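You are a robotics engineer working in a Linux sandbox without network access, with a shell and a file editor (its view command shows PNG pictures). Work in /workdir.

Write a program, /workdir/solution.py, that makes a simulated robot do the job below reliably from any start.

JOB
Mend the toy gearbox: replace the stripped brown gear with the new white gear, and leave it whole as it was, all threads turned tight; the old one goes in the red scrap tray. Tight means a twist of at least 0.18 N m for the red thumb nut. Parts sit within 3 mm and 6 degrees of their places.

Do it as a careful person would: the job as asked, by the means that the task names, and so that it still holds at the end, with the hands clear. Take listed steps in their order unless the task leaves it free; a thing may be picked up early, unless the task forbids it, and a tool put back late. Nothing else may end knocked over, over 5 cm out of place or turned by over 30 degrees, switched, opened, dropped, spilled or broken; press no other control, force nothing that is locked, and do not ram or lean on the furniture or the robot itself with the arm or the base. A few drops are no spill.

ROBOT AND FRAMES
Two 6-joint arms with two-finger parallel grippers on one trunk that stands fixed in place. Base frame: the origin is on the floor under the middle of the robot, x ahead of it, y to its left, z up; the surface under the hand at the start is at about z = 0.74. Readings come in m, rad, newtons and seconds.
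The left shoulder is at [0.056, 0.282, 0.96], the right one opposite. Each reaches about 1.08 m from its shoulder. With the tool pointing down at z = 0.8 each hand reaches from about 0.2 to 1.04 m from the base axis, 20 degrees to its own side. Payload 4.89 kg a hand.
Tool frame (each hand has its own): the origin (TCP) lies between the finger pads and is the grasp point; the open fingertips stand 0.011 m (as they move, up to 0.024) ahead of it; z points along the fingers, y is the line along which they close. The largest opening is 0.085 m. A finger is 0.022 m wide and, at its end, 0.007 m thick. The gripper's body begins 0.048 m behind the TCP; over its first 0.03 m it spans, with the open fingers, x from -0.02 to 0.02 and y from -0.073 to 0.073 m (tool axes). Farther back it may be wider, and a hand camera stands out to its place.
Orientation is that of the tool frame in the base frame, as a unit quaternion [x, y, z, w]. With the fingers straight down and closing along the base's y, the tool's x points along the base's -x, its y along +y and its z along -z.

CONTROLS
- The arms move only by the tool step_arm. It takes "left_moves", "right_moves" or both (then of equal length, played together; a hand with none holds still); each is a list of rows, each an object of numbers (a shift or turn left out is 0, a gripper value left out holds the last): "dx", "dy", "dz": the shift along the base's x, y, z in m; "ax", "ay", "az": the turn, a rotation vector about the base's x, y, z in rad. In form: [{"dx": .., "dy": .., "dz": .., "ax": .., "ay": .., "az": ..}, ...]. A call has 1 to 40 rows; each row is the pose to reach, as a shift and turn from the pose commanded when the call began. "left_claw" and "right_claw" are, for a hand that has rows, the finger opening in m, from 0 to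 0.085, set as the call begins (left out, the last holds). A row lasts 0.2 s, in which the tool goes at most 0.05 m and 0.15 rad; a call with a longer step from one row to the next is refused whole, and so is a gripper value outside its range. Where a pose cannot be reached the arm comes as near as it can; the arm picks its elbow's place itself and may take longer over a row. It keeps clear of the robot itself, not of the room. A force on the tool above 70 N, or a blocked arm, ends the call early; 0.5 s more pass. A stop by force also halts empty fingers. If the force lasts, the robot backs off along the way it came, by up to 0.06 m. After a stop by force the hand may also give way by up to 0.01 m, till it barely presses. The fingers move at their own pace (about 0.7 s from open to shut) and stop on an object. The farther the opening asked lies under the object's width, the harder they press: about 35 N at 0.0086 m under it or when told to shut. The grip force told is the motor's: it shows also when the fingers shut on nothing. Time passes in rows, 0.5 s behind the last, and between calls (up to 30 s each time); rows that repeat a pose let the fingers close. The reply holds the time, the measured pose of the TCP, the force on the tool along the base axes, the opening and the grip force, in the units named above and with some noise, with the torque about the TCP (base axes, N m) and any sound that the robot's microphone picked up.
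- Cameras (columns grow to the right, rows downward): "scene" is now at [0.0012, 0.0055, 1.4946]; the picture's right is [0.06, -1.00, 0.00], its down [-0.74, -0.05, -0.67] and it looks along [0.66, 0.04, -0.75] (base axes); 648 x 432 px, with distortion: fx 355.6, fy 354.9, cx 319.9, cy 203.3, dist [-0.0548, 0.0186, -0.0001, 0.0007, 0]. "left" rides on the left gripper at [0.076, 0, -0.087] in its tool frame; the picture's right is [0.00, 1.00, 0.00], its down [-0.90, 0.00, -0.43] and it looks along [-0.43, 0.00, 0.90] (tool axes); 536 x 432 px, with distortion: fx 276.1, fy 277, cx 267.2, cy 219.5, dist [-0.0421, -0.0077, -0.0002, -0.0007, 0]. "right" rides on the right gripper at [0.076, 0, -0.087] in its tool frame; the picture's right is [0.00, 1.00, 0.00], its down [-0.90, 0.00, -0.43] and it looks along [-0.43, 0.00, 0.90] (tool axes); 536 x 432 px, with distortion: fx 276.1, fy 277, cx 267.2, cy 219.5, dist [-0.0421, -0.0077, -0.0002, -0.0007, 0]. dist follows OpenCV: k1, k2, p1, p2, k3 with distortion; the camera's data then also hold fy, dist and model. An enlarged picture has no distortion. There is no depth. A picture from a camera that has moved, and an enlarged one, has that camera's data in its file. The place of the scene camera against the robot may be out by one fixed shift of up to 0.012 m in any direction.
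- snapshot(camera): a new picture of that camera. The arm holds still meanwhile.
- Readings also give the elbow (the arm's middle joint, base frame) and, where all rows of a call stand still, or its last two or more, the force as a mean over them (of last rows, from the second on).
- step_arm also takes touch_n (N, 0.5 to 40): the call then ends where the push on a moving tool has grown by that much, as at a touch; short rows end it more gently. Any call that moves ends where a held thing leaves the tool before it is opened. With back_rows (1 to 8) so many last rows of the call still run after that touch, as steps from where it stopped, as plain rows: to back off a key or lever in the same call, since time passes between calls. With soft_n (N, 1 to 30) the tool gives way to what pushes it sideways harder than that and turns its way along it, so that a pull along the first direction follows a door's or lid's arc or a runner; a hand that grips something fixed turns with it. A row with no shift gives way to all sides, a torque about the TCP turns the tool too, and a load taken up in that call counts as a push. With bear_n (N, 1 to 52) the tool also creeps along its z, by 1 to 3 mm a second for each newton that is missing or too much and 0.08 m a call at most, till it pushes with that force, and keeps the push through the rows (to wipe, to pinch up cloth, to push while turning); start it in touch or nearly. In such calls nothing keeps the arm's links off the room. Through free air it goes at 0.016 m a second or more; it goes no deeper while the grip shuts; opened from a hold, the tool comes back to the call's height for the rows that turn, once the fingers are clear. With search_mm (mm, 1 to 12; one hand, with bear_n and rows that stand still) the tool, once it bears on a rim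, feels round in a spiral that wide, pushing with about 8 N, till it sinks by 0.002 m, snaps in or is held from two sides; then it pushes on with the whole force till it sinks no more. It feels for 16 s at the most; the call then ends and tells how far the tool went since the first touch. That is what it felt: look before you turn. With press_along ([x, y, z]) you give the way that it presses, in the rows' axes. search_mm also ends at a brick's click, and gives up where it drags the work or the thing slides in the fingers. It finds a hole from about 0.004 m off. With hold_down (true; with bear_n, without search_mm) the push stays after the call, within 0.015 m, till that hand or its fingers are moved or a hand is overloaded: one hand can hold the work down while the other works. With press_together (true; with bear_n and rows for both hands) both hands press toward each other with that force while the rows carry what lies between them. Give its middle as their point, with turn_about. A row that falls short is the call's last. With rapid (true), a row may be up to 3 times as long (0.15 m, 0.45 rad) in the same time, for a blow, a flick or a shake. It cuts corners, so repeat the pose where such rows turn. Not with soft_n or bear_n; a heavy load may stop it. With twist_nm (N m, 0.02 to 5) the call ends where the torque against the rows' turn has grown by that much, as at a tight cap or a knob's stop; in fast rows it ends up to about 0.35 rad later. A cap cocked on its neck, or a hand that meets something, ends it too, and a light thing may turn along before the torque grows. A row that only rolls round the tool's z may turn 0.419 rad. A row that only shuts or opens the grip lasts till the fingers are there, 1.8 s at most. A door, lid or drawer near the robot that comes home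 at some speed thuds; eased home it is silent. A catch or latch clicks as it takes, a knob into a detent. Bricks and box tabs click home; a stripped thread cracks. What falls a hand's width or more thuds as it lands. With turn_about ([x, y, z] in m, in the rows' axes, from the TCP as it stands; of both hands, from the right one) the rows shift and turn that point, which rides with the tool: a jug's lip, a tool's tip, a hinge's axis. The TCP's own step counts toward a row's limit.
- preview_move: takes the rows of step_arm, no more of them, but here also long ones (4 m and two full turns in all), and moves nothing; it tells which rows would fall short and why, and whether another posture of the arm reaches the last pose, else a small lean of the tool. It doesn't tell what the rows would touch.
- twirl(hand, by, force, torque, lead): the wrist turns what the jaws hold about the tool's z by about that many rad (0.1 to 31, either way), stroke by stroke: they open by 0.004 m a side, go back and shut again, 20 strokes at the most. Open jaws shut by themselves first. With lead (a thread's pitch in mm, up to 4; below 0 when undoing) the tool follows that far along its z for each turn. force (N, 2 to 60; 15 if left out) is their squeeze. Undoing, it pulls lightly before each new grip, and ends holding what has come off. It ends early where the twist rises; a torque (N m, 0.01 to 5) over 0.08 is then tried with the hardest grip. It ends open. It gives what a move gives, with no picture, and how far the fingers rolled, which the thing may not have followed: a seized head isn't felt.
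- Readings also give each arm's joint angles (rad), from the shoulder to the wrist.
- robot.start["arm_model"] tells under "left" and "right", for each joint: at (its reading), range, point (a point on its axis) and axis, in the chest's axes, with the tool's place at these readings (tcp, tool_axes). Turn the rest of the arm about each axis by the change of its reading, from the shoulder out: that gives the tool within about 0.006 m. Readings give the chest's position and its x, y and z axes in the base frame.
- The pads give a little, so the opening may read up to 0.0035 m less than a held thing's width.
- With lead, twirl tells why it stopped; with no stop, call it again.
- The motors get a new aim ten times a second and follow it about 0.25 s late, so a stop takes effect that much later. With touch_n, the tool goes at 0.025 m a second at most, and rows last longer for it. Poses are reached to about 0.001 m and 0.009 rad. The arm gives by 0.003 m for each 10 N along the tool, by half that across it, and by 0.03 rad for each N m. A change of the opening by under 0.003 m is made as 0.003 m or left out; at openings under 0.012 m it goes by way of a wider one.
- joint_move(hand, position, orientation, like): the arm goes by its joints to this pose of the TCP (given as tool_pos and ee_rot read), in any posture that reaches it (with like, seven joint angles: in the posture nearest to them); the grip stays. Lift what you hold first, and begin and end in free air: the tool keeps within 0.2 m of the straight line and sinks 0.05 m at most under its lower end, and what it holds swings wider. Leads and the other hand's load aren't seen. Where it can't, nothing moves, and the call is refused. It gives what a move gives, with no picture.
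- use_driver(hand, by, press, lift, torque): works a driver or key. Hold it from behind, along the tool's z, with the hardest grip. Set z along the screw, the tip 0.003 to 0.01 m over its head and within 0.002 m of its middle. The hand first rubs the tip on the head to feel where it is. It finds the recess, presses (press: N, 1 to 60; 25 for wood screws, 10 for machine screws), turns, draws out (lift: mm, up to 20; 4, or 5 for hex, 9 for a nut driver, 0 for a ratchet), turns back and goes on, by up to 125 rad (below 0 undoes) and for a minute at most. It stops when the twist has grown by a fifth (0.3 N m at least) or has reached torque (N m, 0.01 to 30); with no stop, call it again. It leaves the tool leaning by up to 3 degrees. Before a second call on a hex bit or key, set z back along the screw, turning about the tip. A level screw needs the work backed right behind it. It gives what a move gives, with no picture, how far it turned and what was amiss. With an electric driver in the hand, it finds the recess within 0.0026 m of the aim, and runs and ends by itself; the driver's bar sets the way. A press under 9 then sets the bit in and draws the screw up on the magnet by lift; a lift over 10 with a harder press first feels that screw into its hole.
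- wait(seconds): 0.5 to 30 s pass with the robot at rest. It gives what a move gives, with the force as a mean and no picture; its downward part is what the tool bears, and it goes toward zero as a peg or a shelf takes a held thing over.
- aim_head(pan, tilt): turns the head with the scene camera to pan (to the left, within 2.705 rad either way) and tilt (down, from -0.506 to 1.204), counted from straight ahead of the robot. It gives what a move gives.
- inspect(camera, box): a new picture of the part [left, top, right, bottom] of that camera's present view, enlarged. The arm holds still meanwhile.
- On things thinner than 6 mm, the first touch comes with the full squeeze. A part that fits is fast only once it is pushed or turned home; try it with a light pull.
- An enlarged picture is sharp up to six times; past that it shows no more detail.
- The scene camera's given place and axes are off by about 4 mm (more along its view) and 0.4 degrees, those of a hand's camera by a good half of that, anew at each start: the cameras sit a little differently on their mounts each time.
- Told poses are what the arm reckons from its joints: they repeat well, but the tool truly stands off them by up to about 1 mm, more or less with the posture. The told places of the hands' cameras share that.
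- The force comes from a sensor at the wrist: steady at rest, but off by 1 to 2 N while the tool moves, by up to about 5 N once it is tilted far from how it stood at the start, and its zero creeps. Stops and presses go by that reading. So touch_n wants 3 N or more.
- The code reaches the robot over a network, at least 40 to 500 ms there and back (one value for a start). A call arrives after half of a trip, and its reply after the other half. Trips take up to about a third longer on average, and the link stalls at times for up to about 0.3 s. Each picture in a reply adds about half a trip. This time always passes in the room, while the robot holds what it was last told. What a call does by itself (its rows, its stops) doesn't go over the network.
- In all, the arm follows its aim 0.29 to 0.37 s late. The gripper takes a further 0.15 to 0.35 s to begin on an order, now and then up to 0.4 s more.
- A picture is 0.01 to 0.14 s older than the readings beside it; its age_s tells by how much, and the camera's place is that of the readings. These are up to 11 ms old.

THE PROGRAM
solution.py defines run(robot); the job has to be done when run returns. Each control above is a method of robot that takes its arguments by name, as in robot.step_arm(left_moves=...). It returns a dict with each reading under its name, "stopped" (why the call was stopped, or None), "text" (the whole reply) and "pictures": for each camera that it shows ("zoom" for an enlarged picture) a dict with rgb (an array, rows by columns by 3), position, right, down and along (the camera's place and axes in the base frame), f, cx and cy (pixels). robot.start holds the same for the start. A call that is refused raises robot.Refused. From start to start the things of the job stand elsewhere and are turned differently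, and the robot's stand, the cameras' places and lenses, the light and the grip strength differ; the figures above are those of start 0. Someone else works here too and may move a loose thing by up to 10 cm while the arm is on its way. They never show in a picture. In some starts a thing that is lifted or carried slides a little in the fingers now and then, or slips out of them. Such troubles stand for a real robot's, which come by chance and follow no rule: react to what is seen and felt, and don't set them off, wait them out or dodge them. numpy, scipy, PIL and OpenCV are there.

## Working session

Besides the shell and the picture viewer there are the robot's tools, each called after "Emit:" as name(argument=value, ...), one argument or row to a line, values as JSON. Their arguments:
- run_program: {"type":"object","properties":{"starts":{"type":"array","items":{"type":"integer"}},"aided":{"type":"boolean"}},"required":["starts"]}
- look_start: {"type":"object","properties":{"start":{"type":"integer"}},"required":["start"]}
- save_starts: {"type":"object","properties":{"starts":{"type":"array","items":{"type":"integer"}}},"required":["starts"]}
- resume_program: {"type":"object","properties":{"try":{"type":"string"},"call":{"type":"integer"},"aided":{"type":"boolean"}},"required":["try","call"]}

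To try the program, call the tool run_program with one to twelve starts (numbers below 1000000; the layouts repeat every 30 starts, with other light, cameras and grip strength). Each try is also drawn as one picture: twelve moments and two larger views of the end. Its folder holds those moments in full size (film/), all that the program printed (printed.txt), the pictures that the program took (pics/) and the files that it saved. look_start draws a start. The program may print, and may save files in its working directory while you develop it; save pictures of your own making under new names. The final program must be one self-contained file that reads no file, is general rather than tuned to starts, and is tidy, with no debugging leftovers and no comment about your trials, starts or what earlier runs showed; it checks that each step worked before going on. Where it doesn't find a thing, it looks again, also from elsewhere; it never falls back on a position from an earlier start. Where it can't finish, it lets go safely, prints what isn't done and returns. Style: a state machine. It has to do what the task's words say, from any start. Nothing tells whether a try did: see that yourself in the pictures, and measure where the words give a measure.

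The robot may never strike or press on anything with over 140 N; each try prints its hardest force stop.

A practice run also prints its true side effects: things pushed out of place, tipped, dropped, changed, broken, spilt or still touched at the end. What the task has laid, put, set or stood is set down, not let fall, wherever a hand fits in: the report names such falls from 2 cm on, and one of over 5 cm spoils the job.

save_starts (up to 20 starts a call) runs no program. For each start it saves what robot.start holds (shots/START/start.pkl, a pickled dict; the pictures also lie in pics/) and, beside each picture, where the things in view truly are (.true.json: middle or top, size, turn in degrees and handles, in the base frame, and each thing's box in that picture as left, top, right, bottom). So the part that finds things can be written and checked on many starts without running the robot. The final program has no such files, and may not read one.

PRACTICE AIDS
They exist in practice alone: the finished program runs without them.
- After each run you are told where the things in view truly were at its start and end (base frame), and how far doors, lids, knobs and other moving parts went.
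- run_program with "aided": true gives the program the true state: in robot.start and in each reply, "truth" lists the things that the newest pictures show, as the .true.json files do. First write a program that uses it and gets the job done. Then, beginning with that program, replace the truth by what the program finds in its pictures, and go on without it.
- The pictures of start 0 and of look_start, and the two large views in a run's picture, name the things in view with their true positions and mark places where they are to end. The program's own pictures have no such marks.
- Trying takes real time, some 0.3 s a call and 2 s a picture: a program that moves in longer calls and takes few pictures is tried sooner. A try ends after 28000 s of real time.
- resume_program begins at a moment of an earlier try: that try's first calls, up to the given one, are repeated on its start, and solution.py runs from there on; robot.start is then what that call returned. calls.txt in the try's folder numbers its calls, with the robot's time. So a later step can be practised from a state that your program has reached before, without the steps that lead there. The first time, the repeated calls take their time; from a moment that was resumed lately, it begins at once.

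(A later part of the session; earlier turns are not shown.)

```bash
cd /workdir && cat src/d_job.py
```

```text
# ---------------------------------------------------------------------------------- the job

TABLE_GUESS = 0.74
TRAVEL = 0.122       # heights of the tool over the table: clear of the gearbox with a part in hand,
OVERVIEW = 0.26      # and for a wide view
CLUTTER = 0.025      # the height allowed for whatever else lies on the table
TIGHT = 0.30         # N m, with a margin over the 0.18 that counts as tight
THREAD_TURNS = 7     # one more than it takes
CASE_WEIGHT = 2.3    # N
ROUNDS = 12          # tries for each step
MAP_CELLS, MAP_STEP = 160, 2 * MM

# Where the camera looks at the nut from to find its own place on the hand: yaw, x, y, height.
MOUNT_VIEWS = [(0, -0.02, 0, 0.12), (0, 0, 0, 0.025), (PI / 2, 0, 0, 0.025), (PI / 2, -0.03, 0.05, 0.05),
               (PI / 2, 0, 0, 0.09), (-PI / 2, 0, 0, 0.09), (-PI / 2, -0.03, -0.05, 0.05), (-PI / 2, 0, 0, 0.025)]
# Where it looks over the table from, counted from the gearbox: to map it, and to search it.
MAP_VIEWS = [(-0.08, -0.12), (-0.08, 0.1), (-0.08, 0)]
VANTAGES = [(-0.08, 0), (0, 0.1), (0, -0.12), (-0.14, 0.16), (-0.14, -0.18), (-0.2, 0)]
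# Where a part feels for its post, along (real) and across the gearbox.
FEELERS = np.array([0, -1.3, 1.3, 1.3j, -1.3j, -1.5 + 1.5j, 1.5 + 1.5j, 1.5 - 1.5j, -1.5 - 1.5j, -2.8, 2.8]) * MM


class Mender:
    """The state machine: each state is a method that returns the next one."""

    def __init__(self, robot):
        self.robot = robot
        self.arms = [Arm(robot, 'right'), Arm(robot, 'left')]
        self.arm = None
        self.table = TABLE_GUESS
        self.grey = None       # the table's colour to the hand camera
        self.spots = None      # a grid of places on the table,
        self.bare = None       # and how far the bare table reaches round each
        self.places = {}       # where each thing was last seen or left
        self.held = None       # the pose of the part in hand, in the tool's frame,
        self.girth = 0.0       # and its width between the fingers
        self.misses = []       # the tool's poses in which it failed to get hold of the part
        self.steps = list(STEPS)
        self.rounds = 0
        self.trouble = ''

    def run(self):
        state = self.locate
        while state:
            try:
                state = state()
            except (Setback, self.robot.Refused) as trouble:
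                self.trouble = str(trouble)
                self.rounds += 1
                state = self.recover if self.rounds < ROUNDS else self.give_up
            except GiveUp as trouble:
                self.trouble = str(trouble)
                state = self.give_up

    @property
    def part(self):
        return self.steps[0][0]

    @property
    def goal(self):
        return self.steps[0][1]

    @property
    def gearbox(self):
        return self.places[GEARBOX]

    @property
    def work_yaw(self):
        """The hand's yaw with which the fingers close across the gearbox."""
        return nearest(self.gearbox.yaw, 0.5 * self.arm.sign, PI)

    def seat(self, part):
        return level(self.gearbox.apply(part.seat), self.work_yaw)

    def over(self, point, height):
        """The point at a height over the table."""
        return np.r_[point[:2], self.table + height]

    # ------------------------------------------------------------------ getting one's bearings

    def locate(self):
        """Finds the gearbox with the head camera, picks an arm and takes the other out of the way."""
        picture = self.robot.start['pictures']['scene']
        for pan in (None, 0.0, 0.5, -0.5):
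            if pan is not None:
                for arm in self.arms:
                    arm.park()
                self.robot.aim_head(pan=pan, tilt=0.8)
                picture = self.robot.snapshot(camera='scene')['pictures']['scene']
            clue, place = spot_gearbox(View(picture, camera_pose(picture)), level([0.7, 0, self.table]), 0.6)
            if clue > 0.05:
                break
        else:
            raise GiveUp('the gearbox is not to be seen')
        right, left = (arm.slack(hand_at(self.over(place.at, TRAVEL))) for arm in self.arms)
        working, idle = self.arms if min(left, 0.03) <= right else self.arms[::-1]
        idle.park()
        self.arm, self.places[GEARBOX] = working, place
        return self.survey

    def survey(self):
        """Finds the gearbox's place and heading with the hand camera."""
        for vantage in VANTAGES:
            view = self.overlook(vantage)
            _, place = spot_gearbox(view, level(self.gearbox.at), 0.15)
            match, plate = pin_down(view, PLATE, [place], 0.015, (5 * MM, 5 * MM, 0, 0, 0, 0.05),
                                    np.arange(0, PI, 0.02))
            if match > GEARBOX.sure:
                break
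        else:
            raise GiveUp('the gearbox is not to be seen from near by')
        self.grey = grey_of(view.rgb)
        green = view.share(plate.nudged(0.02 * UP), 45, MAP_STEP, self.grey, GREEN, MAP_STEP)[33:58]
        self.places[GEARBOX] = plate * level((0, 0, 0), 0 if green[:, 45:].sum() > green[:, :45].sum() else PI)
        return self.map_table

    def map_table(self):
        """Maps the bare table. The arm's shadow has edges too, but it moves: so several views take a vote."""
        line = np.arange(-MAP_CELLS, MAP_CELLS + 1) * MAP_STEP
        self.spots, votes = self.gearbox.at[:2] + np.dstack(np.meshgrid(line, line)), []
        for vantage in MAP_VIEWS:
            image, covered = self.overlook(vantage).plan(level(self.gearbox.at), MAP_CELLS, MAP_STEP)
            slope = ndimage.gaussian_gradient_magnitude(np.log(image.mean(2) + 12), 1.0)
            votes.append(covered & painted(image, self.grey, GREY) & (slope < 0.035))
        patches, _ = ndimage.label(ndimage.binary_erosion(np.mean(votes, axis=0) > 0.5, iterations=2))
        close = gap(GEARBOX, self.gearbox, self.spots) < 0.05
        table = patches == np.bincount(patches[close & (patches > 0)], minlength=2).argmax()
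        self.bare = (ndimage.distance_transform_edt(table) + 2) * MAP_STEP
        return self.calibrate

    def calibrate(self):
        """Finds the camera's true place on the hand from views of the nut, and feels the nut's height."""
        arm, top, sightings = self.arm, self.seat(NUT).apply(NUT.height * UP), []
        for yaw, *offset in MOUNT_VIEWS:
            arm.move(arm.within_reach(hand_at(top + offset, yaw)))
            view = arm.zoom(top, 0.026)
            match, nut = pin_down(view, NUT.shape, [level(top - (NUT.height + z) * UP) for z in (-0.005, 0, 0.005)],
                                  0.016, (3 * MM, 3 * MM, 5 * MM, 0, 0, 0))
            if match > NUT.sure:
                sightings.append((view, arm.pose, view.pixels(nut.apply(NUT.height * UP))))
        if len(sightings) < len(MOUNT_VIEWS) - 2:
            raise Setback('the nut is not to be seen well')
        _, top = solve_mount(sightings, arm.mount, top)
        arm.move(hand_at(top + (FINGER + 0.014) * UP, self.work_yaw), claw=0.0)
        if not arm.sink(hand_at(top + (FINGER - 0.012) * UP, self.work_yaw), 4):
            raise Setback('the nut is not to be felt')
        arm.move(arm.pose.nudged(0.004 * UP))
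        arm.sink(arm.pose.nudged(-0.008 * UP), 3)
        arm.mount, top = solve_mount(sightings, arm.mount, np.r_[top[:2], arm.pose.at[2] - FINGER])
        arm.move(arm.pose.nudged(0.012 * UP))
        self.table = top[2] - NUT.seat[2] - NUT.height
        self.places[GEARBOX] = level(self.over(top, 0), self.gearbox.yaw)
        for part in (NUT, BRIDGE, BLUE_GEAR, OLD_GEAR):
            self.places[part] = self.seat(part)
        self.rounds = 0
        return self.prepare

    # ------------------------------------------------------------------ going about and looking

    def travel(self, tool, claw=None):
        """Goes up, across above everything on the table, and down to a pose or as near as it can."""
        arm, here = self.arm, self.arm.pose
        height = self.table + TRAVEL + (0.04 if self.held and not self.held_well() else 0)
        way = [pose.nudged(max(height - pose.at[2], 0) * UP) for pose in (here, tool)] + [tool]
        if np.linalg.norm((here.at - tool.at)[:2]) < 6 * MM and (here.turn * tool.turn.inv()).magnitude() < 0.1:
            way = [tool]
        arm.move(*map(arm.within_reach, way), claw=claw, pace=0.02 if self.held else 0.04)

    def overlook(self, vantage):
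        self.travel(hand_at(self.over(self.gearbox.at[:2] + vantage, OVERVIEW)), claw=WIDE_OPEN)
        return self.arm.snapshot()

    def on_gearbox(self, pose):
        return gap(GEARBOX, self.gearbox, pose.at) < 0

    def yaw_for(self, thing, pose):
        """The handiest yaw at a thing; behind the gearbox the camera stays on the robot's side."""
        if thing is BRIDGE:
            return nearest(pose.yaw, self.work_yaw / 2, PI)
        if self.on_gearbox(pose):
            return self.work_yaw
        if self.arm.slack(hand_at(self.over(pose.at, 0.09))) < 0.005:
            return self.arm.bearing(pose.at)
        return 0.0 if pose.at[0] > self.gearbox.at[0] + 0.04 else self.work_yaw

    def supports(self, thing, place):
        """The ways in which a thing near a place could stand upright."""
        poses = [level(self.over(place.at, 0), place.yaw)]
        if thing is not TRAY:
            if TRAY in self.places and gap(TRAY, self.places[TRAY], place.at) < 0.01:
                poses.append(poses[0].nudged(TRAY_FLOOR * UP))
            if np.linalg.norm((place.at - self.seat(thing).at)[:2]) < 0.03:
                poses.append(self.seat(thing))
        return poses

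    def standing(self, thing, pose):
        """What a thing stands upright on, if it does."""
        support = min(self.supports(thing, pose), key=lambda other: abs(other.at[2] - pose.at[2]))
        return support if pose.tilt < 0.07 and abs(support.at[2] - pose.at[2]) < 3 * MM else None

    def recognise(self, thing, place, span=0.015):
        """A thing's pose from an enlarged picture, if it stands upright within `span` of a place."""
        poses, long = self.supports(thing, place), bool(thing.stretch)
        view = self.arm.zoom(np.vstack([spine(thing, pose) for pose in poses]), thing.radius + span)
        rise, tip = (0.0, 0.0) if thing is TRAY else (1.5 * MM, 0.02)    # the tray always lies flat on the table
        match, pose = pin_down(view, thing.shape, poses, span, (2 * MM, 2 * MM, rise, tip, tip, 0.02 * long),
                               np.arange(-0.2, 0.21, 0.02) if long else (0.0,))
        support = self.standing(thing, pose)
        see_through = thing is BRIDGE and self.on_gearbox(pose)
        if match < thing.sure or not support or not see_through and view.tinted(thing, pose, self.grey) < 0.3:
            return None
        sight = view.camera.at - pose.at
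        upright = level(pose.at + sight * (support.at[2] - pose.at[2]) / sight[2], pose.yaw)
        return fit([(view, thing.shape)], upright, (MM, MM, 0, 0, 0, 0.01 * long))[1]

    def study(self, thing, place):
        """A part's pose from enlarged pictures from three sides, however it lies near a place."""
        height = max(place.at[2] - self.table + 0.015, 0.03 * self.on_gearbox(place))
        clue, views = level(self.over(place.at, height), place.yaw), []
        for yaw in (1.9, 0, -1.9):
            x, y, _ = level(clue.at, yaw).apply([-0.05, 0, 0])
            self.travel(hand_at(self.over([min(x, self.gearbox.at[0] + 0.1), y], 0.2), yaw), claw=WIDE_OPEN)
            views.append(self.arm.zoom(spine(thing, clue), thing.radius + 0.025))
        match, pose = any_pose(views, thing, clue, self.grey)
        if not thing.more and pose.axis @ (self.places[NUT].axis if thing is NUT else UP) < 0:
            pose = pose * thing.overturned    # both its sides look alike
        return pose if match > thing.likely else None

    def examine(self, thing):
        """Looks down on the place where a thing should stand, and follows it till two looks agree."""
        for _ in range(5):
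            place = self.places[thing]
            tool = hand_at(self.over(place.at, TRAVEL), self.yaw_for(thing, place))
            if self.arm.slack(tool.nudged(-0.03 * self.arm.outward(place.at))) < 0:
                tool = self.arm.leaned_to_reach(tool, place.at, 0)
            self.travel(tool, None if self.held else WIDE_OPEN if thing is TRAY else thing.width + ELBOW_ROOM)
            pose = self.recognise(thing, place)
            if not pose:
                break
            self.places[thing] = pose
            if np.linalg.norm(pose.at - place.at) < 4 * MM:
                return pose
        return None

    def clues(self, view, thing):
        """The likeliest places of a thing in a wide picture: on the table, or high up on the gearbox."""
        step, yaws = (2 * MM, np.arange(0, PI, 0.05)) if thing.stretch else (1.2 * MM, (0.0,))
        x, y, _ = self.places.get(thing, self.gearbox).at - self.gearbox.at
        found = []
        for height, span, count in ((0, 0.36, 3), (0.042, 0.11, 1)):
            centre, cells = level(self.over(self.gearbox.at, height)), int(span / step)
            edges = scan(view, exact(thing.shape), centre, span, step, yaws)
            colour = view.share(centre.nudged(0.6 * thing.height * UP), cells, step, self.grey, thing.colour,
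                                thing.radius / 2)
            line = np.arange(-cells, cells + 1) * step
            near_last_place = 1 + np.exp(-(np.hypot(line[None] - x, line[:, None] - y) / 0.2) ** 2)
            found += peaks((np.maximum(edges, 0) + 0.15) * (colour + 0.2) * near_last_place, centre, step, count, yaws)
        return [pose for _, pose in sorted(found, key=lambda clue: -clue[0])]

    def find(self, thing):
        """Looks for a thing where it should be, and then all over the table."""
        last = self.places.get(thing)
        if last and last.tilt < 0.5 and self.examine(thing):
            return self.places[thing]
        looks = [self.recognise] if thing is TRAY else [self.study] if last else [self.recognise, self.study]
        for look, vantage in product(looks, VANTAGES):
            for clue in self.clues(self.overlook(vantage), thing):
                pose = look(thing, clue)
                if pose:
                    self.places[thing] = pose
                    if self.standing(thing, pose):
                        self.examine(thing)
                    return self.places[thing]
        raise GiveUp(f'the {thing.name} is not to be found')

    def sight_posts(self):
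        """Notes where the stud and the pin stand now: the case has some play on its plate."""
        between = level(self.gearbox.apply([PIN_X / 2, 0, 0.105]), self.work_yaw)
        self.travel(hand_at(between.apply([self.arm.mount.at[0], 0, 0]), self.work_yaw), 0.06)
        view = self.arm.zoom(self.gearbox.apply([[0, 0, STUD_TOP], [PIN_X, 0, PIN_TOP]]), 0.008)
        match, pose = pin_down(view, POSTS, [self.gearbox], 2.5 * MM, (MM, MM, 0, 0, 0, 0.004))
< truncated lines 282-304 >
...art at hand."""
        return np.min([gap(thing, pose, points) for thing, pose in self.places.items() if thing is not self.part], 0)

    def surroundings(self):
        """Points all over the known things and under them, but for the part at hand."""
        points = np.vstack([cloud(thing, pose) for thing, pose in self.places.items() if thing is not self.part])
        return np.vstack([points[points[:, 2] > self.table + drop] - drop * UP for drop in np.arange(0, 0.06, 0.012)])

    def plan_grasp(self, pose):
        """The best way to take the part: clear of all else, within reach, and such that it can be set upright."""
        arm, around, liked = self.arm, self.surroundings(), self.yaw_for(self.part, pose)

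        def awkwardness(grasp):
            tool = grasp.tool
            lean, yaw = lean_and_yaw(tool)
            x, _, z = tool.turn.inv().apply(pose.axis)
            camera_drop = -tool.turn.apply([1, 0, 0])[2]
            return (grasp.drawback + 0.5 * np.linalg.norm(lean) + 0.3 * abs(nearest(yaw, liked) - liked)
                    + (STOOP - LEAN) * (x < 0 and -z < np.cos(LEAN)) + 10 * max(camera_drop - 0.4, 0)
                    + 10 * (abs(arm.coordinates(tool)[5] - arm.neutral(tool.at)) > 2.7)
                    + 50 * max(tool.apply([0.11, 0, -0.07])[0] - max(self.gearbox.at[0] + 0.1, tool.at[0] + 0.02), 0)
                    + 200 * max(3 * MM - arm.slack(tool.nudged(0.02 * UP)), 0)
                    + 400 * max(self.table + MM - grasp.lowest(), 0)
                    + sum(np.linalg.norm(tool.at - miss.at) < 0.012 and (tool.turn * miss.turn.inv()).magnitude() < 0.4
                          for miss in self.misses))

        best, least = None, np.inf
        for cost, grasp in sorted(((awkwardness(grasp), grasp) for grasp in grasps(self.part, pose)),
                                  key=lambda option: option[0]):
            if cost >= least:
                break
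            cost += 400 * grasp.intrusion(around)
            if cost < least:
                best, least = grasp, cost
        if least > 12:
            raise Setback(f'there is no way to take the {self.part.name}')
        return best

    def comes_free(self):
        """Lifts the fingers by a little, and tells by the weight whether the case stays behind."""
        start, before = self.arm.pose, self.arm.load()
        self.arm.move(start.nudged(0.0035 * UP))
        if self.arm.load() - before < CASE_WEIGHT / 2:
            return True
        self.arm.move(start)
        return False

    def holding(self):
        """Whether the part is still in hand; after it has fallen the fingers may shut on something thinner."""
        return bool(self.held) and self.arm.opening > self.girth - 0.004

    def confirm_hold(self):
        if not self.holding():
            raise Setback(f'the {self.part.name} slipped out of the fingers')

    def held_well(self):
        """Whether the part is held by its top, straight and in the middle."""
        return (self.held.tilt > PI - 0.08 and abs(self.arm.opening - self.part.width) < 0.004
                and np.hypot(*self.held.at[:2]) < 0.012)

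    def lowering(self, spot):
        """The hand as it sets the part down on a spot, as upright as the hand may lean."""
        part, tool = self.part, hand_at(spot.at, spot.yaw)
        righting = shortest_turn((tool * self.held).axis, UP)
        limit = STOOP if self.held.axis[0] > 3 * abs(self.held.axis[1]) else LEAN
        tool = tool.nudged(0, righting * limit / max(np.linalg.norm(righting), limit))
        tool = tool.nudged(spot.at + part.height / 2 * UP - middle(part, tool * self.held))
        tool = self.arm.leaned_to_reach(tool, spot.at, 0.035)
        grasp = Grasp(tool, self.arm.opening, self.arm.opening + ELBOW_ROOM, 0)
        lowest = min(cloud(part, tool * self.held)[:, 2].min(), grasp.lowest())
        return replace(grasp, tool=tool.nudged((spot.at[2] - lowest) * UP))

    def free_spot(self):
        """The handiest place with bare table all round the part and room for the hand."""
        part, taken = self.part, self.spots[::3, ::3][self.bare[::3, ::3] <= 2 * MAP_STEP]
        around = np.r_[self.surroundings(), np.insert(taken, 2, self.table + CLUTTER, axis=1)]
        room = np.minimum(self.bare, self.room(self.spots))
        offset = self.spots - self.gearbox.at[:2]
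        remoteness = (np.linalg.norm(offset + [0.05, 0], axis=-1) + 3 * np.maximum(offset[..., 0], 0)
                      + 3 * np.maximum(np.linalg.norm(self.spots - self.arm.base[:2], axis=-1) - 0.86, 0))
        wanted = part.radius + (0.028 if self.held_well() else 0.045)
        for yaw in (self.work_yaw, 0.0, self.work_yaw / 2):
            least = np.min([ndimage.shift(room, s * np.array([np.sin(yaw), np.cos(yaw)]) / MAP_STEP, order=0)
                            for s in np.linspace(-part.stretch, part.stretch, 13 if part.stretch else 1)], axis=0)
            cost, roomy = remoteness + 10 * np.maximum(wanted - least, 0), least > part.radius + 0.01
            for point in self.spots[roomy][np.argsort(cost[roomy])[::25]]:
                spot = level(self.over(point, 0), yaw)
                if not self.lowering(spot).intrusion(around):
                    return spot
        raise GiveUp(f'there is no room for the {part.name}')

    def set_down(self, spot):
        """Lowers the part till it stands, and lets go."""
        arm, tool = self.arm, self.lowering(spot).tool
        self.travel(tool.nudged(0.035 * UP))
        touched = arm.sink(tool.nudged(-0.01 * UP), 3.5)
        self.confirm_hold()
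        if not touched or arm.pose.at[2] > tool.at[2] + 0.012:
            self.bare[np.linalg.norm(self.spots - spot.at[:2], axis=-1) < 0.03] = 0
            raise Setback(f'the {self.part.name} found no footing')
        self.let_go()

    def lower(self):
        """Takes a part in hand straight down, till something bears it."""
        if self.holding():
            lowest = cloud(self.part, self.arm.pose * self.held)[:, 2].min()
            self.arm.sink(self.arm.pose.nudged((self.table - 0.005 - lowest) * UP), 3.5)

    def let_go(self):
        """Opens the fingers and draws them back. A gear that fell is not trusted to be upright."""
        arm, part = self.arm, self.part
        if self.held:
            pose = arm.pose * self.held
            self.places[part] = pose * part.overturned if part.more and not self.holding() else pose
            self.held = None
        if arm.opening > 2 * MM and arm.read('grasp_force') > 5:
            arm.grip(min(arm.opening + ELBOW_ROOM, WIDE_OPEN))
        arm.move(arm.within_reach(arm.pose * Pose(-0.03 * UP)), pace=0.01)

    def empty_hand(self):
        if self.holding():
            self.arm.move(self.arm.within_reach(self.arm.pose.nudged(0.015 * UP)), pace=0.005)
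            self.set_down(self.free_spot())
        else:
            self.let_go()

    # ------------------------------------------------------------------ one step of the job

    def prepare(self):
        """Makes sure of the place where the part is to go."""
        if self.goal == SCRAP:
            self.find(TRAY)
        elif self.goal == MOUNT:
            self.sight_posts()
        return self.seek

    def seek(self):
        pose = self.find(self.part)
        if self.arrived(pose):
            return self.tighten if self.steps[0] == (NUT, MOUNT) else self.next_step
        on_stud = pose.tilt < 0.2 and np.linalg.norm((pose.at - self.gearbox.at)[:2]) < 4 * MM
        return self.unscrew if self.part is NUT and on_stud else self.pick_up

    def seated(self, part, pose):
        seat = self.seat(part)
        askew = abs(nearest(pose.yaw, seat.yaw, PI) - seat.yaw) if part.stretch else 0.0
        return np.linalg.norm(pose.at - seat.at) < 3 * MM and max(pose.tilt, askew) < 0.06

    def arrived(self, pose):
        part = self.part
        if self.goal == MOUNT:
            return self.seated(part, pose)
        if self.goal == SCRAP:
            inside = self.places[TRAY].inverse().apply(middle(part, pose))
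            return bool(np.all(np.abs(inside) < [0.036, 0.03, 0.026]))
        return bool(self.standing(part, pose)) and self.room(spine(part, pose)).min() > part.radius + 0.006

    def at_nut(self):
        """The pose from which the fingers reach the nut all along its thread."""
        return hand_at(self.seat(NUT).at + (0.005 + FINGER) * UP, lean_and_yaw(self.arm.pose)[1])

    def unscrew(self):
        """Turns the nut all along its thread, and tells by the weight whether it is free."""
        arm, opening = self.arm, NUT.width + 0.013
        if self.seated(NUT, self.places[NUT]):
            self.places[GEARBOX] = level(self.over(self.places[NUT].at, 0), self.gearbox.yaw)
        self.travel(hand_at(self.over(self.gearbox.at, TRAVEL), self.work_yaw), claw=opening)
        for turns in (THREAD_TURNS, 2, 2, 2):
            for _ in range(turns):
                arm.move(self.at_nut(), claw=opening)
                arm.twirl(by=-2 * PI, force=20)
            arm.move(self.at_nut(), claw=opening)
            arm.grip(0.0)
            if abs(arm.opening - NUT.width) > 0.004:
                raise Setback('the fingers missed the nut')
            if self.comes_free():
                break
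        else:
            raise Setback('the nut does not come off')
        self.held, self.girth = Pose((0, 0, FINGER), DOWN), arm.opening
        arm.move(arm.pose.nudged(0.012 * UP), pace=0.004)
        return self.carry

    def pick_up(self):
        arm, part, pose = self.arm, self.part, self.places[self.part]
        grasp = self.plan_grasp(pose)
        tool, way = grasp.tool, grasp.tool.axis
        heights, clear = cloud(part, pose)[:, 2], self.table + (STUD_TOP if self.on_gearbox(pose) else TRAY.height)
        self.travel(tool.nudged((max(heights.max(), clear) + 0.008 - grasp.lowest()) / way[2] * way), grasp.opening)
        self.misses.append(tool)
        if arm.sink(tool, 5, way) and (tool.at - arm.pose.at) @ way > 2 * MM:
            raise Setback(f'the fingers met something at the {part.name}')
        arm.grip(0.0)
        if abs(arm.opening - grasp.width) > 0.005:
            raise Setback(f'the fingers missed the {part.name}')
        held = arm.pose.inverse() * pose
        if self.on_gearbox(pose) and not self.seated(part, pose) and not self.comes_free():
            raise Setback(f'the {part.name} is stuck')
        self.held, self.girth = held, arm.opening
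        self.misses.pop()
        arm.move(arm.within_reach(arm.pose.nudged(max(clear + 0.004 - heights.min(), 0.012) * UP)), pace=0.005)
        return self.carry

    def carry(self):
        """A part that is not held well is first stood on the table, to be taken anew."""
        self.confirm_hold()
        if self.held_well():
            self.look_in_hand()
        if self.goal == ASIDE or not self.held_well():
            return self.put_aside
        return self.scrap if self.goal == SCRAP else self.mount

    def put_aside(self):
        self.set_down(self.free_spot())
        return self.check

    def scrap(self):
        tray = self.examine(TRAY)
        if not tray:
            raise Setback('the scrap tray is not to be seen in its place')
        self.set_down(level(tray.at + TRAY_FLOOR * UP, self.yaw_for(TRAY, tray)))
        return self.check

    def mount(self):
        """Threads the part onto its post and takes it down to its seat."""
        arm, part, seat = self.arm, self.part, self.seat(self.part)
        top = self.table + part.post
        home = self.table + THREAD_START if part is NUT else seat.at[2]

        def holding_at(z):
            yaw = (hand_at(seat.at, seat.yaw) * self.held).yaw
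            if part.stretch:
                yaw = nearest(seat.yaw, yaw, PI)
            return level(np.r_[seat.at[:2], z], yaw) * self.held.inverse()

        def foot():
            return (arm.pose * self.held).at[2]

        self.travel(holding_at(top + 0.011))
        for miss in FEELERS:
            self.confirm_hold()
            self.look_in_hand()
            seat = self.seat(part) * Pose([miss.real, miss.imag, 0])
            arm.move(holding_at(top + 0.005), pace=0.005)
            arm.sink(holding_at(home - 0.004), 5)
            for force in (6, 7, 8, 10):
                if home + 1.2 * MM < foot() < top and self.holding():
                    arm.sink(arm.pose.nudged((home - 0.004 - foot()) * UP), force)
            self.confirm_hold()
            if foot() < home + 1.5 * MM:
                break
            arm.move(arm.pose.nudged((top + 0.01 - foot()) * UP), pace=0.005)
        else:
            raise Setback(f'the {part.name} does not go onto its post')
        if part is not NUT:
            self.let_go()
            return self.check
        arm.sink(arm.pose.nudged(-0.006 * UP), 8)
        self.places[NUT], self.held = arm.pose * self.held, None
        return self.tighten

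    def tighten(self):
        """A nut that lies at its seat and only spins there is the wrong way up for the thread."""
        arm, seat, was_seated = self.arm, self.seat(NUT), self.seated(NUT, self.places[NUT])
        if arm.opening > NUT.width + 0.004:
            arm.move(self.at_nut())
        for _ in range(4 if was_seated else THREAD_TURNS + 2):
            stop = arm.twirl(by=2 * PI, force=15, lead=1.0, torque=TIGHT)
            arm.move(self.at_nut(), claw=NUT.width + 0.013)
            if stop:
                break
        self.places[NUT] = seat * NUT.overturned if was_seated and not stop else seat
        if 'torque asked' not in stop:
            raise Setback('the nut does not get tight')
        return self.check

    def check(self):
        if not self.arrived(self.find(self.part)):
            raise Setback(f'the {self.part.name} is not {self.goal} yet')
        return self.next_step

    def next_step(self):
        print(f'The {self.part.name} is {self.goal}.')
        self.steps.pop(0)
        self.rounds, self.misses = 0, []
        return self.prepare if self.steps else self.finish

    def recover(self):
        """Empties the hand and lifts it clear; the step then begins anew."""
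        print(f'Trying again: {self.trouble}.')
        if not self.arm:
            return self.locate
        self.empty_hand()
        return self.prepare if NUT in self.places else self.survey

    def finish(self):
        with suppress(Setback, self.robot.Refused):
            self.overlook(VANTAGES[0])
        print('The gearbox is mended.')

    def give_up(self):
        print(f'Stopping: {self.trouble}.')
        if self.arm:
            for action in (self.empty_hand, self.lower, self.let_go, lambda: self.overlook(VANTAGES[0])):
                with suppress(Setback, GiveUp, self.robot.Refused):
                    action()
        print('Not done: ' + '; '.join(f'{part.name} {goal}' for part, goal in dict.fromkeys(self.steps)) + '.')


def run(robot):
    Mender(robot).run()
```

View /workdir/runs/053_start199/film.png

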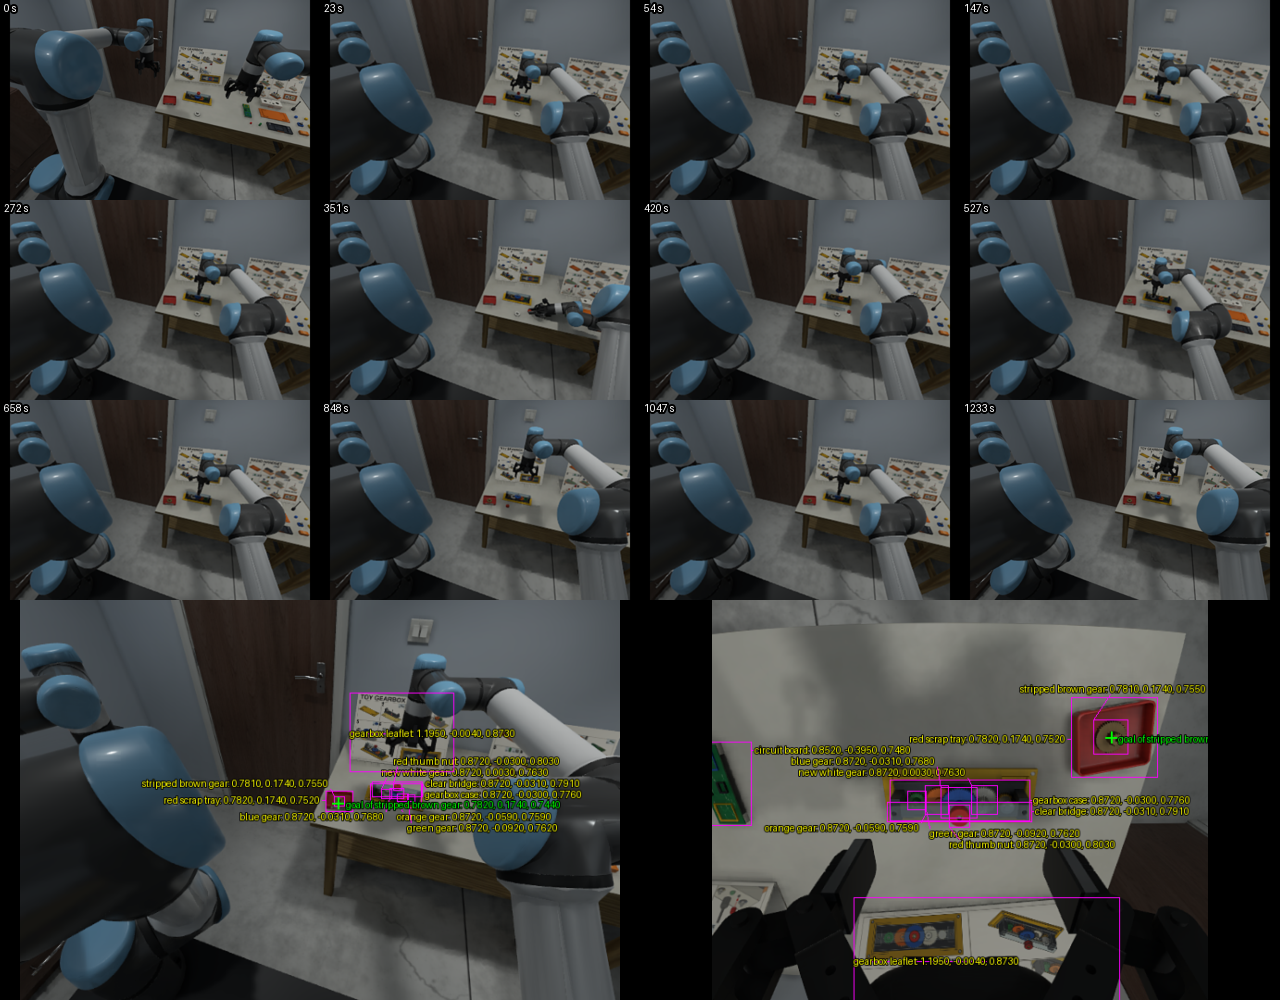

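```bash
cd /workdir && ls runs/041_start147/ && grep -n "def run" -A60 runs/041_start147/solution.py | tail -80; grep -n twirl runs/053_start197/calls.txt | tail -3; ls runs/053_start199/pics | tr '\n' ' '
```

```text
calls.txt
film
film.png
pics
printed.txt
solution.py
3:def run(robot):
4-    r=robot.snapshot(camera='right')
5-    print('as left',nut(r),[(t['name'],t['tilt']) for t in r['truth'] if 'nut' in t['name'] or 'bridge' in t['name']])
6-    robot.step_arm(right_moves=[{}],right_claw=0.0)
7-    z=robot.wait(seconds=1.5)['right_wrist_torque'][2]
8-    out=[]
9-    for k in range(7):
10-        r=robot.step_arm(right_moves=[dict(az=-0.02)]*3)
11-        out.append((round(r['right_wrist_torque'][2]-z,2),nut(robot.snapshot(camera='right'))))
12-    print('zero',z,'tightening twist, nut yaw',out)
13-    robot.step_arm(right_moves=[{}],right_claw=0.04)
205:205 671.9 s twirl
207:207 701.2 s twirl
209:209 715.3 s twirl
000_left.json 000_left.png 000_right.json 000_right.png 000_scene.json 000_scene.png 005_right.json 005_right.png 008_right.json 008_right.png 010_right.json 010_right.png 013_right.json 013_right.png 015_zoom.json 015_zoom.png 017_zoom.json 017_zoom.png 020_zoom.json 020_zoom.png 023_zoom.json 023_zoom.png 025_zoom.json 025_zoom.png 028_zoom.json 028_zoom.png 030_zoom.json 030_zoom.png 032_zoom.json 032_zoom.png 041_zoom.json 041_zoom.png 071_zoom.json 071_zoom.png 076_zoom.json 076_zoom.png 078_right.json 078_right.png 080_zoom.json 080_zoom.png 083_zoom.json 083_zoom.png 085_zoom.json 085_zoom.png 098_zoom.json 098_zoom.png 100_zoom.json 100_zoom.png 102_zoom.json 102_zoom.png 111_zoom.json 111_zoom.png 113_zoom.json 113_zoom.png 118_zoom.json 118_zoom.png 125_zoom.json 125_zoom.png 127_zoom.json 127_zoom.png 133_zoom.json 133_zoom.png 139_zoom.json 139_zoom.png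 141_right.json 141_right.png 142_zoom.json 142_zoom.png 145_zoom.json 145_zoom.png 147_zoom.json 147_zoom.png 152_zoom.json 152_zoom.png 155_zoom.json 155_zoom.png 161_zoom.json 161_zoom.png 163_zoom.json 163_zoom.png 165_right.json 165_right.png 167_zoom.json 167_zoom.png 169_zoom.json 169_zoom.png 174_zoom.json 174_zoom.png 176_zoom.json 176_zoom.png 183_zoom.json 183_zoom.png 185_zoom.json 185_zoom.png 187_zoom.json 187_zoom.png 192_zoom.json 192_zoom.png 194_zoom.json 194_zoom.png 201_zoom.json 201_zoom.png 203_zoom.json 203_zoom.png 205_zoom.json 205_zoom.png 210_zoom.json 210_zoom.png 213_zoom.json 213_zoom.png 219_zoom.json 219_zoom.png 221_zoom.json 221_zoom.png 223_zoom.json 223_zoom.png 228_zoom.json 228_zoom.png 231_zoom.json 231_zoom.png 248_zoom.json 248_zoom.png 251_right.json 251_right.png 253_zoom.json 253_zoom.png 255_zoom.json 255_zoom.png 257_zoom.json 257_zoom.png 271_right.json 271_right.png 273_zoom.json 273_zoom.png 275_zoom.json 275_zoom.png 277_zoom.json 277_zoom.png 280_zoom.json 280_zoom.png 283_right.json 283_right.png 285_zoom.json 285_zoom.png 287_zoom.json 287_zoom.png 289_zoom.json 289_zoom.png 300_right.json 300_right.png 302_zoom.json 302_zoom.png 304_zoom.json 304_zoom.png 306_zoom.json 306_zoom.png 309_zoom.json 309_zoom.png 311_right.json 311_right.png 313_zoom.json 313_zoom.png 316_zoom.json 316_zoom.png 318_zoom.json 318_zoom.png 328_zoom.json 328_zoom.png 330_zoom.json 330_zoom.png 333_zoom.json 333_zoom.png 336_zoom.json 336_zoom.png 341_zoom.json 341_zoom.png 343_zoom.json 343_zoom.png 365_zoom.json 365_zoom.png 367_zoom.json 367_zoom.png 369_zoom.json 369_zoom.png 372_right.json 372_right.png 
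```

```bash
cd /workdir && cp runs/041_start147/solution.py solution.py && cat solution.py | head -3
```

```text
def nut(r):
    return [t['yaw'] for t in r.get('truth') or [] if 'nut' in t['name']][0]
def run(robot):
```

Emit:
resume_program(
  try="053_start199",
  call=322,
  aided=true,
)

```text
start 199: the program ran to its end; ended at 1239 s after 18 calls; force stops 0; side effects: none; picture: runs/054_start199/film.png
truly, at the start (base frame, m): gearbox case middle [0.872, -0.03, 0.776], turned -90.0 degrees; new white gear middle [0.713, -0.047, 0.751], turned -150.0 degrees; orange gear middle [0.872, -0.059, 0.759], turned -90.0 degrees; green gear middle [0.872, -0.092, 0.762], turned -90.0 degrees; blue gear middle [0.872, -0.03, 0.768], turned -90.0 degrees; clear bridge middle [0.872, -0.03, 0.791], turned -90.0 degrees; red thumb nut middle [0.872, -0.03, 0.803], turned -90.0 degrees; stripped brown gear middle [0.872, 0.003, 0.763], turned -90.0 degrees; scrap tray top [0.782, 0.174, 0.744], turned -78.0 degrees; red scrap tray middle [0.782, 0.174, 0.752], turned -78.0 degrees; red lamp lens middle [0.737, -0.405, 0.747], turned -90.0 degrees; green power button middle [0.737, -0.46, 0.752], turned -90.0 degrees
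truly, at the end (base frame, m): gearbox case middle [0.872, -0.03, 0.776], turned -90.0 degrees; new white gear middle [0.872, 0.003, 0.763], turned -152.0 degrees; orange gear middle [0.872, -0.059, 0.759], turned -90.0 degrees; green gear middle [0.872, -0.092, 0.762], turned -90.0 degrees; blue gear middle [0.872, -0.031, 0.768], turned -89.0 degrees; clear bridge middle [0.872, -0.031, 0.791], turned -90.0 degrees; red thumb nut middle [0.872, -0.03, 0.803], turned -8.0 degrees; stripped brown gear middle [0.781, 0.174, 0.755], turned 40.0 degrees; scrap tray top [0.782, 0.174, 0.744], turned -78.0 degrees; red scrap tray middle [0.782, 0.174, 0.752], turned -78.0 degrees; gearbox leaflet middle [1.195, -0.004, 0.873], turned -84.0 degrees; circuit board middle [0.852, -0.395, 0.748], turned 0.0 degrees
as left -5.0 [('clear bridge', 0), ('red thumb nut', 0)]
zero 0.02 tightening twist, nut yaw [(0.2, -5.0), (0.26, -6.0), (0.3, -6.0), (0.3, -6.0), (0.34, -7.0), (0.39, -7.0), (0.46, -8.0)]
```

Emit:
resume_program(
  try="053_start197",
  call=210,
  aided=true,
)

```text
start 197: the program ran to its end; ended at 733 s after 18 calls; force stops 0; side effects: none; picture: runs/055_start197/film.png
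truly, at the start (base frame, m): gearbox case middle [0.822, -0.08, 0.776], turned -90.0 degrees; new white gear middle [0.796, -0.262, 0.751], turned 102.0 degrees; orange gear middle [0.822, -0.108, 0.759], turned -90.0 degrees; green gear middle [0.822, -0.141, 0.762], turned -90.0 degrees; blue gear middle [0.822, -0.08, 0.768], turned -90.0 degrees; clear bridge middle [0.822, -0.08, 0.791], turned -90.0 degrees; red thumb nut middle [0.822, -0.08, 0.803], turned -90.0 degrees; stripped brown gear middle [0.822, -0.046, 0.763], turned -90.0 degrees; scrap tray top [0.711, 0.058, 0.744], turned -90.0 degrees; red scrap tray middle [0.711, 0.058, 0.752], turned -90.0 degrees; red lamp lens middle [0.687, -0.455, 0.747], turned -90.0 degrees; green power button middle [0.687, -0.51, 0.752], turned -90.0 degrees; circuit board middle [0.802, -0.445, 0.748], turned 0.0 degrees; handset case middle [0.697, -0.63, 0.748], turned -90.0 degrees
truly, at the end (base frame, m): gearbox case middle [0.822, -0.079, 0.776], turned -90.0 degrees; new white gear middle [0.823, -0.046, 0.763], turned 102.0 degrees; orange gear middle [0.822, -0.108, 0.759], turned -90.0 degrees; green gear middle [0.822, -0.141, 0.762], turned -90.0 degrees; blue gear middle [0.822, -0.079, 0.768], turned -91.0 degrees; clear bridge middle [0.822, -0.079, 0.791], turned -90.0 degrees; red thumb nut middle [0.822, -0.079, 0.803], turned 114.0 degrees; stripped brown gear middle [0.712, 0.06, 0.755], turned -90.0 degrees; scrap tray top [0.711, 0.058, 0.744], turned -90.0 degrees; red scrap tray middle [0.711, 0.058, 0.752], turned -90.0 degrees; gearbox leaflet middle [1.106, -0.097, 0.873], turned -87.0 degrees; circuit board middle [0.802, -0.445, 0.748], turned 0.0 degrees
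as left 118.0 [('clear bridge', 0), ('red thumb nut', 0)]
zero -0.02 tightening twist, nut yaw [(0.14, 118.0), (0.27, 117.0), (0.35, 117.0), (0.32, 117.0), (0.35, 116.0), (0.38, 115.0), (0.39, 114.0)]
```

```bash
cd /workdir && cp final_v3.py solution.py && md5sum solution.py
```

```text
4f9260ebd370d9159c66d064b8a2f9c7  solution.py
```

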